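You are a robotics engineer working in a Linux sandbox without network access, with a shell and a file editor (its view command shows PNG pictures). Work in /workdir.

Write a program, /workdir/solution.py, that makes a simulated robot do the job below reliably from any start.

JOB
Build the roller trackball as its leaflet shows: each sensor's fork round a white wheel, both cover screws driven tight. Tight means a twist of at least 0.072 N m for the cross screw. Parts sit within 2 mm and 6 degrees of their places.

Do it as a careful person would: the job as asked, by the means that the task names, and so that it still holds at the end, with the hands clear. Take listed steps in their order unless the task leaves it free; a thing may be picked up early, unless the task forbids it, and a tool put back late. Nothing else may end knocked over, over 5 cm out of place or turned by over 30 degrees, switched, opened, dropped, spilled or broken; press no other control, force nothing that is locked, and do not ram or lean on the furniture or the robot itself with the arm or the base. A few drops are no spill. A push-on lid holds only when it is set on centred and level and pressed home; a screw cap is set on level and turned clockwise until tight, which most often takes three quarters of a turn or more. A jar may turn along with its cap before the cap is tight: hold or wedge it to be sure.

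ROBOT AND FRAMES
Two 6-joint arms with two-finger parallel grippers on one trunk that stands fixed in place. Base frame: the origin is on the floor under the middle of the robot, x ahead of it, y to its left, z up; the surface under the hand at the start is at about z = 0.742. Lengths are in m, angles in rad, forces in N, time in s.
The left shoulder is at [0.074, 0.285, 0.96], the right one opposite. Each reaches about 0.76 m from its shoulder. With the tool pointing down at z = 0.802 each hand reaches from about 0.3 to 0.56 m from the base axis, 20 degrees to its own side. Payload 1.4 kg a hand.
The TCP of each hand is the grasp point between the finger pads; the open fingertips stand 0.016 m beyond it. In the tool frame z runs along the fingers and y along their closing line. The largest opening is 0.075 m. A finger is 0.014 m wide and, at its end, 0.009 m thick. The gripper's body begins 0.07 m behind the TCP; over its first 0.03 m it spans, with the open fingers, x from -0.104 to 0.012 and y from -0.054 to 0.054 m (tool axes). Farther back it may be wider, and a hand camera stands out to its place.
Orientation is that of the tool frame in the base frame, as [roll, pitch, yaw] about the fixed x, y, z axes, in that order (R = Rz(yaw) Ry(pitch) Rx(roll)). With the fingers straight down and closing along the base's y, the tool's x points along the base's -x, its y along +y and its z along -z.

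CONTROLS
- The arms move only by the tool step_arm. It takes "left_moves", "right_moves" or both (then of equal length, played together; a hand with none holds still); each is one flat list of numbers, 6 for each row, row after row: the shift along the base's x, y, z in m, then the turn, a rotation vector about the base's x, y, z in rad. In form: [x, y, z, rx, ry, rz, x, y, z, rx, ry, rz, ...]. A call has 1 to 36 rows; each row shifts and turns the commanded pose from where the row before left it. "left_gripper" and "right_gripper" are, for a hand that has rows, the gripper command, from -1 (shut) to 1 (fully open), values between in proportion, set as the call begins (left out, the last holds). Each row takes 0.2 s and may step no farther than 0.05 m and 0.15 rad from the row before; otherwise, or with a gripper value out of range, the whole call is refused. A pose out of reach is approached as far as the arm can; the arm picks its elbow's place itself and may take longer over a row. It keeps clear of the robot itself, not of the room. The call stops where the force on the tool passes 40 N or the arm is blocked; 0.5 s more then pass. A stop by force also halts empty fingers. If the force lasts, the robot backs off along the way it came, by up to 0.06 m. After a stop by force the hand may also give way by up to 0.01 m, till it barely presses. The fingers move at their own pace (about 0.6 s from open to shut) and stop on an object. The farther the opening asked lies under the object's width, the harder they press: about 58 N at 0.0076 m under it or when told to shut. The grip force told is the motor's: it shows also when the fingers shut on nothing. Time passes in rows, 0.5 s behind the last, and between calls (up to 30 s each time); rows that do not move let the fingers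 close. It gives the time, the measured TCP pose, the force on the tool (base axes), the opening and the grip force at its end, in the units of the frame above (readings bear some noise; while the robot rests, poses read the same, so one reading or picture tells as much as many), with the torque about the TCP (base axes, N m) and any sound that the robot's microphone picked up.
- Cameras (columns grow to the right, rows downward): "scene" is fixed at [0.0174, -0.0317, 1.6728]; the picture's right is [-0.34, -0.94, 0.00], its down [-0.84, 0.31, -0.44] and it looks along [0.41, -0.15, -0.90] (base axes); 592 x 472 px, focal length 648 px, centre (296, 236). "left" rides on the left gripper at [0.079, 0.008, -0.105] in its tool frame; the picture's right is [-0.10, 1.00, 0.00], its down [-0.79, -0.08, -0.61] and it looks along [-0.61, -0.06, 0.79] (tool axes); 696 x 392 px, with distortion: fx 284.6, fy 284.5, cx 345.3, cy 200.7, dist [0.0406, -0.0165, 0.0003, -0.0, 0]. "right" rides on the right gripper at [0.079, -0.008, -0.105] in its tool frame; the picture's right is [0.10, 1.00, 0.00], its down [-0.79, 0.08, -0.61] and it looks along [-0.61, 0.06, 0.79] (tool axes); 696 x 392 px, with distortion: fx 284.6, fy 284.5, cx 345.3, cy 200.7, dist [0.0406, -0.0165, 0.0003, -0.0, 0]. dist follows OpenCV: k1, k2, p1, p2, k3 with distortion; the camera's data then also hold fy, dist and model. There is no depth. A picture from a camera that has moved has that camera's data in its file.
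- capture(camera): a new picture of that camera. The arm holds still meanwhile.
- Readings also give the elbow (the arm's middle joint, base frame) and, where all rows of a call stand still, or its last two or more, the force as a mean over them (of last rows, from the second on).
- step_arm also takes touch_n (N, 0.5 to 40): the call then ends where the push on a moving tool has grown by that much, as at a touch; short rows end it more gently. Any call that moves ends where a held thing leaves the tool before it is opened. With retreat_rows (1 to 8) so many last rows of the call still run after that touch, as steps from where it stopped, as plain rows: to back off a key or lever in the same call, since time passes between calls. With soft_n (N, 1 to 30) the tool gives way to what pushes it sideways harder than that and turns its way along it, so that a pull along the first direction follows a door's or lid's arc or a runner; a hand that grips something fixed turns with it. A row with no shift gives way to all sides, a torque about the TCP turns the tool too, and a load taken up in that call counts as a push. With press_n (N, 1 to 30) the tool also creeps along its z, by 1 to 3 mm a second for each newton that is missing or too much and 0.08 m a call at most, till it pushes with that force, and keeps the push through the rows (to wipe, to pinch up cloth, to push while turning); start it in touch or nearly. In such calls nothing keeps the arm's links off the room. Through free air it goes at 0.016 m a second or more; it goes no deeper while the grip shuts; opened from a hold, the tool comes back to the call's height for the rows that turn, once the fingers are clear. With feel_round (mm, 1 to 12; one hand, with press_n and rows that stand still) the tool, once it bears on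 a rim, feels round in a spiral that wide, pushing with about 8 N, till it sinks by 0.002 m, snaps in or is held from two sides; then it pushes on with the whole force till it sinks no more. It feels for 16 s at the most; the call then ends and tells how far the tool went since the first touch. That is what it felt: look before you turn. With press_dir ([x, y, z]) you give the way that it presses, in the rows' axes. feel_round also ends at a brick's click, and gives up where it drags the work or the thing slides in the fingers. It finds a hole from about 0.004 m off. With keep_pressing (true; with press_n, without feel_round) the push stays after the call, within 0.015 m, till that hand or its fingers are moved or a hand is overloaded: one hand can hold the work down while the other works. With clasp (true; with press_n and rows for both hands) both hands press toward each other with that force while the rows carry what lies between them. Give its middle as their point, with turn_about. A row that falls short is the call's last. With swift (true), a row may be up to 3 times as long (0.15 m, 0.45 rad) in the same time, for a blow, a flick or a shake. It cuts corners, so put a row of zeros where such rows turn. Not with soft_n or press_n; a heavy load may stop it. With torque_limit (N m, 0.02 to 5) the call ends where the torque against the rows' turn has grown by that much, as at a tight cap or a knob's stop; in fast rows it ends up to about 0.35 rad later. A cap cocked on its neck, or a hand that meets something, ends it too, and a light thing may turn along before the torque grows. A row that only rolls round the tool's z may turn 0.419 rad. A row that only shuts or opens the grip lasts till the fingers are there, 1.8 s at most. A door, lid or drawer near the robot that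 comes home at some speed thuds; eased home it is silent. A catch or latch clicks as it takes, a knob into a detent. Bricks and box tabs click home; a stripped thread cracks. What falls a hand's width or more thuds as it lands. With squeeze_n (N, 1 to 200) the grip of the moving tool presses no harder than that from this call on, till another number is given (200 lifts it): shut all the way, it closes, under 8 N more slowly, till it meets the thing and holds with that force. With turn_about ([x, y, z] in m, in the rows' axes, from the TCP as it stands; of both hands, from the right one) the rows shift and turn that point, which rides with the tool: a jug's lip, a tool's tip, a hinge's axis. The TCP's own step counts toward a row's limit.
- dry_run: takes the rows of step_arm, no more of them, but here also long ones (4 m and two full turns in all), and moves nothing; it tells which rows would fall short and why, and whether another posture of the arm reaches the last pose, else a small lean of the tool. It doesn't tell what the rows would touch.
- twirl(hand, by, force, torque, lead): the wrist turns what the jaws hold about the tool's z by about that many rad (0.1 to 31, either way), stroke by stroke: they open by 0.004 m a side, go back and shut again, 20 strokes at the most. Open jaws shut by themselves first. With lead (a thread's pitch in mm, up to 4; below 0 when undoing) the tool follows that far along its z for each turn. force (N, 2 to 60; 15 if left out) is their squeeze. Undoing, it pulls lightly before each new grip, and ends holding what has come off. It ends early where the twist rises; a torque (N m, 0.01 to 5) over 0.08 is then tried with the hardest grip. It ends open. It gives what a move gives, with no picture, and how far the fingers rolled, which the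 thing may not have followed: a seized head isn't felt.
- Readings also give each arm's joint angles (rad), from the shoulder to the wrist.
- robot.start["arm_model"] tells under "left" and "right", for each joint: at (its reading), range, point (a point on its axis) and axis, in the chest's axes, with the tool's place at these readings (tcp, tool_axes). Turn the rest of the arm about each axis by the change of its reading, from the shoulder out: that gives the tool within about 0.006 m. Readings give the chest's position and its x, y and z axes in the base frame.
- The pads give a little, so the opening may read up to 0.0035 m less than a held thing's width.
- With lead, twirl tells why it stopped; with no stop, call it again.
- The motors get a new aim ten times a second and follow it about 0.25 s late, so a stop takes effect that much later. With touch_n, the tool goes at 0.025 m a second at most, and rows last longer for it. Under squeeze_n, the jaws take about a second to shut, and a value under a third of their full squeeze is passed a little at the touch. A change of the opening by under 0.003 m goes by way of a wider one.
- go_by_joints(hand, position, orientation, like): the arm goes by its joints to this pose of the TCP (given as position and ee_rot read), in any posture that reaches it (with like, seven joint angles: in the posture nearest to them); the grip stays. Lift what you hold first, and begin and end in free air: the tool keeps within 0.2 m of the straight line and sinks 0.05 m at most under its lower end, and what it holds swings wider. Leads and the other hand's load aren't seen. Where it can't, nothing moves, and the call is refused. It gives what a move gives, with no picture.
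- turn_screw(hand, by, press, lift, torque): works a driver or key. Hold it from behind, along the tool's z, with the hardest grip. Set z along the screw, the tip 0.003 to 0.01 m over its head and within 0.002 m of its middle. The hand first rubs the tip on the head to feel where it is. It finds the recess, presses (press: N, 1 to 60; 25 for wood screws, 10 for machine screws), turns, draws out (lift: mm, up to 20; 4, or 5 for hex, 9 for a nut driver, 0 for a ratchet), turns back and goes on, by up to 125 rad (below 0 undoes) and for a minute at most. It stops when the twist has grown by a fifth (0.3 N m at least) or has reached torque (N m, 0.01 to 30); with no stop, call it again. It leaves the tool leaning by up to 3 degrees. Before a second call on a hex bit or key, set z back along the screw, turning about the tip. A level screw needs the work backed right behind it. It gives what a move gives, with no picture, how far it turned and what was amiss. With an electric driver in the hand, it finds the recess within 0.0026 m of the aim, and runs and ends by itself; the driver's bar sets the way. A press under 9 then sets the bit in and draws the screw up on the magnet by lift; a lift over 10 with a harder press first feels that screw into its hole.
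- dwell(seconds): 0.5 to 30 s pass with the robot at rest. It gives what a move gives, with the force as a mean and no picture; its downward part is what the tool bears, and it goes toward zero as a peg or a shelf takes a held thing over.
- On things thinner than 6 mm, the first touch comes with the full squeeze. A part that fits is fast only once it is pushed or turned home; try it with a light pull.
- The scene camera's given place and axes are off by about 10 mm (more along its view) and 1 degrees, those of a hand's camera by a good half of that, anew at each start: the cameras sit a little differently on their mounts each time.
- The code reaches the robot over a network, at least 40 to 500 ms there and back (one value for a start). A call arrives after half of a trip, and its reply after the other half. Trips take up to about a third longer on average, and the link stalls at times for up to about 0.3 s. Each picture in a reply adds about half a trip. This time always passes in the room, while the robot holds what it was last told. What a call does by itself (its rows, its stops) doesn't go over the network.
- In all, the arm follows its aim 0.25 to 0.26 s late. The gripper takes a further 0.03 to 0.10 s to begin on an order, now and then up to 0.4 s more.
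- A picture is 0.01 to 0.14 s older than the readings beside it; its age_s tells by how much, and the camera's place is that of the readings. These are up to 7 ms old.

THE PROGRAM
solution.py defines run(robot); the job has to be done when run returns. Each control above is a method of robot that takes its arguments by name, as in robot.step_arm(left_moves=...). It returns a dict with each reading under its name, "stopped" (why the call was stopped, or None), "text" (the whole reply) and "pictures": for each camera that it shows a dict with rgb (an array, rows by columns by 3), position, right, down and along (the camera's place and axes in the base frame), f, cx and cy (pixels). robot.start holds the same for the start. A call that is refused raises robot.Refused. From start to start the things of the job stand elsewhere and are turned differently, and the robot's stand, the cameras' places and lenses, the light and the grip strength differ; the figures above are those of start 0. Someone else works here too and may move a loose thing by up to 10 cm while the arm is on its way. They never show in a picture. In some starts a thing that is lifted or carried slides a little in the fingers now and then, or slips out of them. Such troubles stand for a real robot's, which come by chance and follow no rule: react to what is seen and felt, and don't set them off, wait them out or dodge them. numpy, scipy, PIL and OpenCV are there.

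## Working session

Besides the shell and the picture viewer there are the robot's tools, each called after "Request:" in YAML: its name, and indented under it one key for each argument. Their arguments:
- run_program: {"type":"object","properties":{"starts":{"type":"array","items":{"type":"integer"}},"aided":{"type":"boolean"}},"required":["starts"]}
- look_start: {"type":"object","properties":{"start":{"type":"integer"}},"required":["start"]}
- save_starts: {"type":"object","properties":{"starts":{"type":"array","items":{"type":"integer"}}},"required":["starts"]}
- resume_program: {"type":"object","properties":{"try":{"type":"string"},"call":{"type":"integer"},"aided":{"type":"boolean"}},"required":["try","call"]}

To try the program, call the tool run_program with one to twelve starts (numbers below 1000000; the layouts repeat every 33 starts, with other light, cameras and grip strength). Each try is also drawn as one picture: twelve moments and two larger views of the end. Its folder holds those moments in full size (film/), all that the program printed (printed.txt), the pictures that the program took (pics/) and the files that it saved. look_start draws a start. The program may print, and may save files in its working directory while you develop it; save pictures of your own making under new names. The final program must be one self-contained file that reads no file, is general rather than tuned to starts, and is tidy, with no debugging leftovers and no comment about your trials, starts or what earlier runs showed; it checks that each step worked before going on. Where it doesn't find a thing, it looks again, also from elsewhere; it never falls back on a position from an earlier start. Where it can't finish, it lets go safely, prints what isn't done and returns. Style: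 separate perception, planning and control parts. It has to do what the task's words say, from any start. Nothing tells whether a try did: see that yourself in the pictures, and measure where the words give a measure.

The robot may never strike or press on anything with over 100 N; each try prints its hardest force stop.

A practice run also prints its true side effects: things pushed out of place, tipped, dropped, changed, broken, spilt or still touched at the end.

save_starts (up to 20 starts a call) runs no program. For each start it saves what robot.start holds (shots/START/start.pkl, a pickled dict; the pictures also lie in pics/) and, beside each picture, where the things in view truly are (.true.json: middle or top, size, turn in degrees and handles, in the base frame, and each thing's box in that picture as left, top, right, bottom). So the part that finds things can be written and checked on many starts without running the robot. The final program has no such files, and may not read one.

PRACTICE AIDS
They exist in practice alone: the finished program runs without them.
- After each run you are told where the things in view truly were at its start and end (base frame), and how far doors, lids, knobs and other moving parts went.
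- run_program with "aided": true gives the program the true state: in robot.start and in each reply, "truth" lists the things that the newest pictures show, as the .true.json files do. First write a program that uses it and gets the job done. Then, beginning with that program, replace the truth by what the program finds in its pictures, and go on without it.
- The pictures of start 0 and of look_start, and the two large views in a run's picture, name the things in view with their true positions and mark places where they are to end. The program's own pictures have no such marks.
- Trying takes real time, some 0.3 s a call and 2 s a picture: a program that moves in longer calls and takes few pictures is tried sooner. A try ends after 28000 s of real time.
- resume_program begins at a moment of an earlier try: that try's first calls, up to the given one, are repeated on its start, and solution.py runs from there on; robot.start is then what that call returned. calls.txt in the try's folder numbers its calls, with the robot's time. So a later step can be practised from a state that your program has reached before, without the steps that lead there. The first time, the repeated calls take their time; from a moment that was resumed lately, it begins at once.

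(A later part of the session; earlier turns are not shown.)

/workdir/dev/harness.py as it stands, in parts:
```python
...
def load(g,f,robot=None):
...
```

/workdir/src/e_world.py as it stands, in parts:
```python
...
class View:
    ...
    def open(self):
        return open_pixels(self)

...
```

Request:
run_program:
  starts: [0,2,3,5,7,8,10,12]
  aided: true

```text
start 0: the program ran to its end; ended at 1229 s after 573 calls; force stops 0; side effects: tb sensor1 is still touched; picture: runs/040_start0/film.png
truly, at the start (base frame, m): trackball housing middle [0.252, -0.121, 0.762], turned -170.0 degrees; encoder roller middle [0.455, 0.003, 0.76], turned -85.0 degrees; encoder roller middle [0.46, -0.048, 0.76], turned -85.0 degrees; brass idler roller middle [0.459, -0.099, 0.76], turned -85.0 degrees; optical fork sensor middle [0.405, -0.294, 0.756], turned -95.0 degrees; optical fork sensor middle [0.455, -0.341, 0.756], turned 134.0 degrees; red ball middle [0.501, -0.164, 0.775], turned 95.0 degrees; trackball cover middle [0.275, -0.279, 0.757], turned -102.0 degrees; cross screw middle [0.435, -0.148, 0.758], turned 95.0 degrees; cross screw middle [0.439, -0.19, 0.758], turned 95.0 degrees; blue screwdriver middle [0.285, -0.005, 0.757], turned -8.0 degrees; white trackball middle [0.348, -0.402, 0.76], turned 75.0 degrees; blue plug middle [0.298, 0.131, 0.748], turned -90.0 degrees; red plug middle [0.253, 0.131, 0.748], turned -90.0 degrees; yellow parts tray middle [0.348, -0.402, 0.75], turned 75.0 degrees; yellow plug middle [0.343, 0.131, 0.748], turned -90.0 degrees
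truly, at the end (base frame, m): trackball housing middle [0.347, -0.131, 0.762], turned 26.0 degrees; encoder roller middle [0.328, -0.147, 0.76], turned -153.0 degrees; encoder roller middle [0.342, -0.107, 0.76], turned -64.0 degrees; brass idler roller middle [0.37, -0.139, 0.76], turned -20.0 degrees; optical fork sensor middle [0.494, -0.337, 0.75], turned 15.0 degrees; optical fork sensor middle [0.324, -0.169, 0.796], turned 114.0 degrees; red ball middle [0.501, -0.163, 0.775], turned 95.0 degrees; trackball cover middle [0.275, -0.279, 0.757], turned -102.0 degrees; cross screw middle [0.435, -0.147, 0.758], turned 95.0 degrees; cross screw middle [0.439, -0.189, 0.758], turned 95.0 degrees; blue screwdriver middle [0.285, -0.005, 0.757], turned -8.0 degrees; roller rest middle [0.469, -0.087, 0.751], turned -85.0 degrees; blue plug middle [0.298, 0.131, 0.748], turned -90.0 degrees; red plug middle [0.253, 0.131, 0.748], turned -90.0 degrees; yellow plug middle [0.343, 0.131, 0.748], turned -90.0 degrees; green plug middle [0.208, 0.131, 0.748], turned -90.0 degrees
#139 fit the sensors: the sensor 2 is not where it was expected
#171 fit the sensors: cannot find the sensor 2
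#197 fit the sensors: cannot find the sensor 2
#355 fit the sensors: the sensor 1 does not go into its seat
#469 fit the sensors: the sensor 1 does not go into its seat
#573 fit the sensors: the sensor 1 does not go into its seat
FAILED in 4 fit the sensors RuntimeError('gave up') call 573

start 2: the program ran to its end; ended at 2106 s after 977 calls; force stops 0; side effects: none; picture: runs/040_start2/film.png
truly, at the start (base frame, m): trackball housing middle [0.385, -0.073, 0.762], turned -168.0 degrees; encoder roller middle [0.565, -0.012, 0.76], turned -93.0 degrees; encoder roller middle [0.563, -0.063, 0.76], turned -93.0 degrees; brass idler roller middle [0.554, -0.113, 0.76], turned -93.0 degrees; optical fork sensor middle [0.544, -0.339, 0.756], turned -63.0 degrees; optical fork sensor middle [0.423, -0.369, 0.756], turned -156.0 degrees; red ball middle [0.587, -0.183, 0.775], turned 87.0 degrees; trackball cover middle [0.37, -0.238, 0.757], turned 172.0 degrees; cross screw middle [0.524, -0.158, 0.758], turned 87.0 degrees; cross screw middle [0.522, -0.2, 0.758], turned 87.0 degrees; white trackball middle [0.314, -0.364, 0.76], turned 73.0 degrees; yellow parts tray middle [0.314, -0.364, 0.75], turned 73.0 degrees; blue screwdriver middle [0.407, 0.072, 0.757], turned 10.0 degrees; green plug middle [0.308, 0.181, 0.748], turned -90.0 degrees; red plug middle [0.353, 0.181, 0.748], turned -90.0 degrees; blue plug middle [0.398, 0.181, 0.748], turned -90.0 degrees
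truly, at the end (base frame, m): trackball housing middle [0.359, -0.08, 0.762], turned -34.0 degrees; red ball middle [0.359, -0.08, 0.78], turned 128.0 degrees; trackball cover middle [0.359, -0.08, 0.779], turned 146.0 degrees; cross screw middle [0.371, -0.137, 0.78], turned 142.0 degrees; cross screw middle [0.348, -0.023, 0.78], turned 120.0 degrees; white trackball middle [0.314, -0.364, 0.76], turned 73.0 degrees; yellow parts tray middle [0.314, -0.364, 0.75], turned 73.0 degrees; green plug middle [0.308, 0.181, 0.748], turned -90.0 degrees; red plug middle [0.353, 0.181, 0.748], turned -90.0 degrees; blue plug middle [0.398, 0.181, 0.748], turned -90.0 degrees; yellow plug middle [0.443, 0.181, 0.748], turned -90.0 degrees; blue screwdriver middle [0.406, 0.074, 0.757], turned 11.0 degrees
#178 fit the sensors: right hand out of reach, approached as far as the arm can
#192 fit the sensors: right hand out of reach, approached as far as the arm can
#558 drive the screws tight: right hand out of reach, approached as far as the arm can
#567 drive the screws tight: right hand out of reach, approached as far as the arm can
reached the end: 977 calls, 180 pictures, t 2105, real 2819

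start 3: the program ran to its end; ended at 771 s after 338 calls; force stops 0; side effects: tb screw0 is still touched; picture: runs/040_start3/film.png
truly, at the start (base frame, m): trackball housing middle [0.227, -0.023, 0.762], turned 165.0 degrees; encoder roller middle [0.418, 0.128, 0.76], turned -88.0 degrees; encoder roller middle [0.42, 0.077, 0.76], turned -88.0 degrees; brass idler roller middle [0.416, 0.026, 0.76], turned -88.0 degrees; optical fork sensor middle [0.431, -0.201, 0.756], turned 50.0 degrees; optical fork sensor middle [0.331, -0.058, 0.756], turned 172.0 degrees; red ball middle [0.455, -0.041, 0.775], turned 92.0 degrees; trackball cover middle [0.261, -0.181, 0.757], turned -106.0 degrees; cross screw middle [0.39, -0.021, 0.758], turned 92.0 degrees; cross screw middle [0.392, -0.063, 0.758], turned 92.0 degrees; blue screwdriver middle [0.247, 0.123, 0.757], turned 9.0 degrees; roller rest middle [0.428, 0.036, 0.751], turned -88.0 degrees; yellow plug middle [0.293, 0.231, 0.748], turned -90.0 degrees; blue plug middle [0.248, 0.231, 0.748], turned -90.0 degrees; red plug middle [0.203, 0.231, 0.748], turned -90.0 degrees; white trackball middle [0.333, -0.315, 0.76], turned 58.0 degrees
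truly, at the end (base frame, m): trackball housing middle [0.263, -0.015, 0.762], turned -134.0 degrees; red ball middle [0.263, -0.015, 0.78], turned 91.0 degrees; trackball cover middle [0.263, -0.015, 0.779], turned -134.0 degrees; cross screw middle [0.202, -0.021, 0.824], turned 45.0 degrees; cross screw middle [0.321, -0.014, 0.785], turned 105.0 degrees; blue screwdriver middle [0.247, 0.123, 0.757], turned 9.0 degrees; red plug middle [0.203, 0.231, 0.748], turned -90.0 degrees; blue plug middle [0.248, 0.231, 0.748], turned -90.0 degrees; yellow plug middle [0.293, 0.231, 0.748], turned -90.0 degrees; roller rest middle [0.428, 0.037, 0.751], turned -88.0 degrees; white trackball middle [0.333, -0.315, 0.76], turned 58.0 degrees; yellow parts tray middle [0.333, -0.315, 0.75], turned 58.0 degrees; trackball leaflet middle [0.634, -0.053, 0.875], turned -94.0 degrees
#335 put the screws in: right hand out of reach, approached as far as the arm can
#338 put the screws in: there is no room or reach to move the screw 1
#338 put the screws in: there is no room or reach to move the screw 1
#338 put the screws in: there is no room or reach to move the screw 1
#338 put the screws in: there is no room or reach to move the screw 1
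#338 put the screws in: there is no room or reach to move the screw 1
FAILED in 7 put the screws in RuntimeError('gave up') call 338

start 5: the program ran to its end; ended at 1531 s after 710 calls; force stops 0; side effects: none; picture: runs/040_start5/film.png
truly, at the start (base frame, m): trackball housing middle [0.321, -0.067, 0.762], turned 17.0 degrees; encoder roller middle [0.526, 0.083, 0.76], turned -89.0 degrees; encoder roller middle [0.527, 0.032, 0.76], turned -89.0 degrees; brass idler roller middle [0.523, -0.019, 0.76], turned -89.0 degrees; optical fork sensor middle [0.454, -0.176, 0.756], turned 133.0 degrees; optical fork sensor middle [0.48, -0.218, 0.756], turned -64.0 degrees; red ball middle [0.56, -0.087, 0.775], turned 91.0 degrees; trackball cover middle [0.326, -0.235, 0.757], turned -95.0 degrees; cross screw middle [0.497, -0.108, 0.758], turned 91.0 degrees; blue screwdriver middle [0.33, 0.074, 0.757], turned -22.0 degrees; red plug middle [0.303, 0.181, 0.748], turned -90.0 degrees; blue plug middle [0.348, 0.181, 0.748], turned -90.0 degrees; green plug middle [0.258, 0.181, 0.748], turned -90.0 degrees; yellow plug middle [0.393, 0.181, 0.748], turned -90.0 degrees; white trackball middle [0.305, -0.37, 0.76], turned 119.0 degrees; yellow parts tray middle [0.305, -0.37, 0.75], turned 119.0 degrees
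truly, at the end (base frame, m): trackball housing middle [0.321, -0.066, 0.762], turned 16.0 degrees; red ball middle [0.321, -0.066, 0.779], turned 77.0 degrees; trackball cover middle [0.321, -0.066, 0.779], turned 16.0 degrees; cross screw middle [0.372, -0.094, 0.78], turned -18.0 degrees; cross screw middle [0.27, -0.038, 0.78], turned 155.0 degrees; white trackball middle [0.305, -0.37, 0.76], turned 119.0 degrees; yellow parts tray middle [0.305, -0.37, 0.75], turned 119.0 degrees; green plug middle [0.258, 0.181, 0.748], turned -90.0 degrees; red plug middle [0.303, 0.181, 0.748], turned -90.0 degrees; blue plug middle [0.348, 0.181, 0.748], turned -90.0 degrees; yellow plug middle [0.393, 0.181, 0.748], turned -90.0 degrees; blue screwdriver middle [0.332, 0.075, 0.757], turned -22.0 degrees
#251 put the screws in: left hand out of reach, approached as far as the arm can
#258 put the screws in: left hand out of reach, approached as far as the arm can
reached the end: 710 calls, 143 pictures, t 1531, real 2218

start 7: the program ran to its end; ended at 647 s after 256 calls; force stops 0; side effects: tb screw1 is still touched; picture: runs/040_start7/film.png
truly, at the start (base frame, m): trackball housing middle [0.297, -0.007, 0.762], turned -177.0 degrees; encoder roller middle [0.507, 0.133, 0.76], turned -81.0 degrees; encoder roller middle [0.515, 0.083, 0.76], turned -81.0 degrees; brass idler roller middle [0.517, 0.031, 0.76], turned -81.0 degrees; optical fork sensor middle [0.518, -0.137, 0.756], turned -39.0 degrees; optical fork sensor middle [0.337, -0.252, 0.756], turned -87.0 degrees; red ball middle [0.564, -0.03, 0.775], turned 99.0 degrees; trackball cover middle [0.361, -0.157, 0.757], turned -167.0 degrees; cross screw middle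 [0.497, -0.019, 0.758], turned 99.0 degrees; cross screw middle [0.504, -0.06, 0.758], turned 99.0 degrees; blue screwdriver middle [0.329, 0.098, 0.757], turned 5.0 degrees; red plug middle [0.303, 0.231, 0.748], turned -90.0 degrees; blue plug middle [0.348, 0.231, 0.748], turned -90.0 degrees; yellow plug middle [0.393, 0.231, 0.748], turned -90.0 degrees; white trackball middle [0.453, -0.329, 0.76], turned 122.0 degrees; yellow parts tray middle [0.453, -0.329, 0.75], turned 122.0 degrees
truly, at the end (base frame, m): trackball housing middle [0.324, -0.021, 0.762], turned -12.0 degrees; red ball middle [0.324, -0.021, 0.779], turned 28.0 degrees; trackball cover middle [0.324, -0.021, 0.779], turned 168.0 degrees; cross screw middle [0.497, -0.018, 0.758], turned 99.0 degrees; cross screw middle [0.295, 0.032, 0.867], turned -146.0 degrees; blue screwdriver middle [0.329, 0.098, 0.757], turned 5.0 degrees; yellow plug middle [0.393, 0.231, 0.748], turned -90.0 degrees; blue plug middle [0.348, 0.231, 0.748], turned -90.0 degrees; red plug middle [0.303, 0.231, 0.748], turned -90.0 degrees; green plug middle [0.258, 0.231, 0.748], turned -90.0 degrees; roller rest middle [0.528, 0.043, 0.751], turned -81.0 degrees; trackball leaflet middle [0.747, -0.03, 0.875], turned -91.0 degrees; wiring chart middle [0.719, 0.425, 0.875], turned -90.0 degrees; white trackball middle [0.453, -0.329, 0.76], turned 122.0 degrees; yellow parts tray middle [0.453, -0.329, 0.75], turned 122.0 degrees
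#253 put the screws in: right hand out of reach, approached as far as the arm can
#256 put the screws in: there is no room or reach to move the screw 2
#256 put the screws in: there is no room or reach to move the screw 2
#256 put the screws in: there is no room or reach to move the screw 2
#256 put the screws in: there is no room or reach to move the screw 2
#256 put the screws in: there is no room or reach to move the screw 2
FAILED in 7 put the screws in RuntimeError('gave up') call 256

start 8: the program ran to its end; ended at 802 s after 317 calls; force stops 0; side effects: none; picture: runs/040_start8/film.png
truly, at the start (base frame, m): trackball housing middle [0.375, -0.112, 0.762], turned 80.0 degrees; encoder roller middle [0.511, 0.003, 0.76], turned -85.0 degrees; encoder roller middle [0.516, -0.048, 0.76], turned -85.0 degrees; brass idler roller middle [0.515, -0.099, 0.76], turned -85.0 degrees; optical fork sensor middle [0.425, -0.228, 0.756], turned 44.0 degrees; optical fork sensor middle [0.473, -0.258, 0.756], turned 13.0 degrees; red ball middle [0.557, -0.164, 0.775], turned 95.0 degrees; trackball cover middle [0.297, -0.277, 0.757], turned 10.0 degrees; cross screw middle [0.495, -0.19, 0.758], turned 95.0 degrees; blue screwdriver middle [0.328, 0.018, 0.757], turned 5.0 degrees; green plug middle [0.258, 0.131, 0.748], turned -90.0 degrees; red plug middle [0.303, 0.131, 0.748], turned -90.0 degrees; blue plug middle [0.348, 0.131, 0.748], turned -90.0 degrees; yellow plug middle [0.393, 0.131, 0.748], turned -90.0 degrees; white trackball middle [0.454, -0.393, 0.76], turned 83.0 degrees; yellow parts tray middle [0.454, -0.393, 0.75], turned 83.0 degrees
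truly, at the end (base frame, m): trackball housing middle [0.347, -0.104, 0.762], turned 21.0 degrees; encoder roller middle [0.326, -0.118, 0.76], turned -159.0 degrees; encoder roller middle [0.344, -0.079, 0.76], turned -69.0 degrees; brass idler roller middle [0.369, -0.114, 0.76], turned -24.0 degrees; optical fork sensor middle [0.32, -0.143, 0.762], turned 111.0 degrees; optical fork sensor middle [0.359, -0.059, 0.762], turned 21.0 degrees; red ball middle [0.347, -0.104, 0.779], turned 102.0 degrees; trackball cover middle [0.346, -0.191, 0.774], turned 16.0 degrees; cross screw middle [0.491, -0.147, 0.758], turned 95.0 degrees; cross screw middle [0.495, -0.189, 0.758], turned 95.0 degrees; yellow plug middle [0.393, 0.131, 0.748], turned -90.0 degrees; blue plug middle [0.348, 0.131, 0.748], turned -90.0 degrees; red plug middle [0.303, 0.131, 0.748], turned -90.0 degrees; blue screwdriver middle [0.328, 0.018, 0.757], turned 5.0 degrees; green plug middle [0.258, 0.131, 0.748], turned -90.0 degrees; white trackball middle [0.454, -0.393, 0.76], turned 83.0 degrees
#215 put the cover on: stopped in row 12 (right hand): the held thing left the tool; the commanded pose is now the measured one
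#237 put the cover on: cannot find the cover
#257 put the cover on: cannot find the cover
#277 put the cover on: cannot find the cover
#297 put the cover on: cannot find the cover
#317 put the cover on: cannot find the cover
FAILED in 6 put the cover on RuntimeError('gave up') call 317

start 10: the program ran to its end; ended at 2758 s after 1557 calls; force stops 5, the hardest at 40 N; side effects: tb driver is still touched; picture: runs/040_start10/film.png
truly, at the start (base frame, m): trackball housing middle [0.298, -0.096, 0.762], turned 95.0 degrees; encoder roller middle [0.482, -0.014, 0.76], turned -96.0 degrees; encoder roller middle [0.477, -0.065, 0.76], turned -96.0 degrees; brass idler roller middle [0.466, -0.115, 0.76], turned -96.0 degrees; optical fork sensor middle [0.45, -0.265, 0.756], turned 101.0 degrees; optical fork sensor middle [0.425, -0.338, 0.756], turned -49.0 degrees; red ball middle [0.495, -0.187, 0.775], turned 84.0 degrees; trackball cover middle [0.288, -0.243, 0.757], turned -92.0 degrees; cross screw middle [0.434, -0.159, 0.758], turned 84.0 degrees; cross screw middle [0.43, -0.201, 0.758], turned 84.0 degrees; blue screwdriver middle [0.284, 0.043, 0.757], turned -8.0 degrees; red plug middle [0.253, 0.181, 0.748], turned -90.0 degrees; blue plug middle [0.298, 0.181, 0.748], turned -90.0 degrees; green plug middle [0.208, 0.181, 0.748], turned -90.0 degrees; yellow plug middle [0.343, 0.181, 0.748], turned -90.0 degrees; white trackball middle [0.287, -0.387, 0.76], turned 77.0 degrees
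truly, at the end (base frame, m): trackball housing middle [0.359, -0.105, 0.762], turned -10.0 degrees; encoder roller middle [0.369, -0.082, 0.76], turned -100.0 degrees; red ball middle [0.359, -0.105, 0.779], turned 77.0 degrees; trackball cover middle [0.359, -0.105, 0.779], turned 170.0 degrees; cross screw middle [0.393, -0.152, 0.78], turned 65.0 degrees; cross screw middle [0.326, -0.058, 0.785], turned 109.0 degrees; blue screwdriver middle [0.383, -0.151, 0.888], turned 33.0 degrees; roller rest middle [0.479, -0.107, 0.751], turned -96.0 degrees; white trackball middle [0.287, -0.387, 0.76], turned 77.0 degrees; yellow parts tray middle [0.287, -0.387, 0.75], turned 77.0 degrees; trackball leaflet middle [0.673, -0.074, 0.875], turned -91.0 degrees; red plug middle [0.253, 0.181, 0.748], turned -90.0 degrees; green plug middle [0.208, 0.181, 0.748], turned -90.0 degrees; blue plug middle [0.298, 0.181, 0.748], turned -90.0 degrees; yellow plug middle [0.343, 0.181, 0.748], turned -90.0 degrees; wiring chart middle [0.669, 0.375, 0.875], turned -90.0 degrees
#38 place the housing: stopped in row 1 (right hand): the held thing left the tool; the commanded pose is now the measured one
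#777 drive the screws tight: the screw 1 does not come tight
#905 drive the screws tight: stopped in row 5 (right hand): the force on the tool passed its limit at 40 N (the readings are from after the stop); the commanded pose is now the measured one
#1214 drive the screws tight: stopped in row 3 (right hand): the force on the tool passed its limit at 40 N (the readings are from after the stop); the commanded pose is now the measured one
#1426 drive the screws tight: stopped in row 3 (right hand): the force on the tool passed its limit at 40 N (the readings are from after the stop); the commanded pose is now the measured one
#1497 drive the screws tight: stopped in row 4 (right hand): the force on the tool passed its limit at 40 N (the readings are from after the stop); the commanded pose is now the measured one
#1557 drive the screws tight: stopped in row 4 (right hand): the force on the tool passed its limit at 40 N (the readings are from after the stop); the commanded pose is now the measured one
FAILED in 8 drive the screws tight RuntimeError('gave up') call 1557

start 12: the program ran to its end; ended at 575 s after 221 calls; force stops 0; side effects: tb sensor1 is still touched; picture: runs/040_start12/film.png
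truly, at the start (base frame, m): trackball housing middle [0.265, -0.109, 0.762], turned -91.0 degrees; encoder roller middle [0.404, -0.045, 0.76], turned -90.0 degrees; encoder roller middle [0.404, -0.096, 0.76], turned -90.0 degrees; brass idler roller middle [0.398, -0.147, 0.76], turned -90.0 degrees; optical fork sensor middle [0.301, -0.289, 0.756], turned -68.0 degrees; optical fork sensor middle [0.312, -0.348, 0.756], turned -19.0 degrees; red ball middle [0.434, -0.216, 0.775], turned 90.0 degrees; trackball cover middle [0.206, -0.267, 0.757], turned 78.0 degrees; cross screw middle [0.37, -0.194, 0.758], turned 90.0 degrees; cross screw middle [0.37, -0.236, 0.758], turned 90.0 degrees; blue screwdriver middle [0.287, 0.033, 0.757], turned 9.0 degrees; blue plug middle [0.248, 0.131, 0.748], turned -90.0 degrees; yellow plug middle [0.293, 0.131, 0.748], turned -90.0 degrees; red plug middle [0.203, 0.131, 0.748], turned -90.0 degrees; roller rest middle [0.41, -0.138, 0.751], turned -90.0 degrees; white trackball middle [0.314, -0.417, 0.76], turned 123.0 degrees
truly, at the end (base frame, m): trackball housing middle [0.266, -0.082, 0.762], turned -136.0 degrees; encoder roller middle [0.278, -0.103, 0.76], turned 132.0 degrees; encoder roller middle [0.279, -0.061, 0.76], turned 44.0 degrees; brass idler roller middle [0.241, -0.081, 0.76], turned 178.0 degrees; optical fork sensor middle [0.272, -0.128, 0.762], turned -136.0 degrees; optical fork sensor middle [0.272, -0.039, 0.796], turned -46.0 degrees; red ball middle [0.434, -0.215, 0.775], turned 90.0 degrees; trackball cover middle [0.206, -0.267, 0.757], turned 78.0 degrees; cross screw middle [0.37, -0.194, 0.758], turned 90.0 degrees; blue screwdriver middle [0.287, 0.033, 0.757], turned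 9.0 degrees; blue plug middle [0.248, 0.131, 0.748], turned -90.0 degrees; yellow plug middle [0.293, 0.131, 0.748], turned -90.0 degrees; red plug middle [0.203, 0.131, 0.748], turned -90.0 degrees; roller rest middle [0.41, -0.138, 0.751], turned -90.0 degrees; green plug middle [0.158, 0.131, 0.748], turned -90.0 degrees; trackball leaflet middle [0.616, -0.183, 0.875], turned -95.0 degrees
#114 fit the idler roller: left hand out of reach, approached as far as the arm can
#149 fit the sensors: left hand out of reach, approached as far as the arm can
#197 fit the sensors: left hand out of reach, approached as far as the arm can
#203 fit the sensors: left hand out of reach, approached as far as the arm can
#209 fit the sensors: left hand out of reach, approached as far as the arm can
#215 fit the sensors: left hand out of reach, approached as far as the arm can
#221 fit the sensors: left hand out of reach, approached as far as the arm can
FAILED in 4 fit the sensors RuntimeError('gave up') call 221
```

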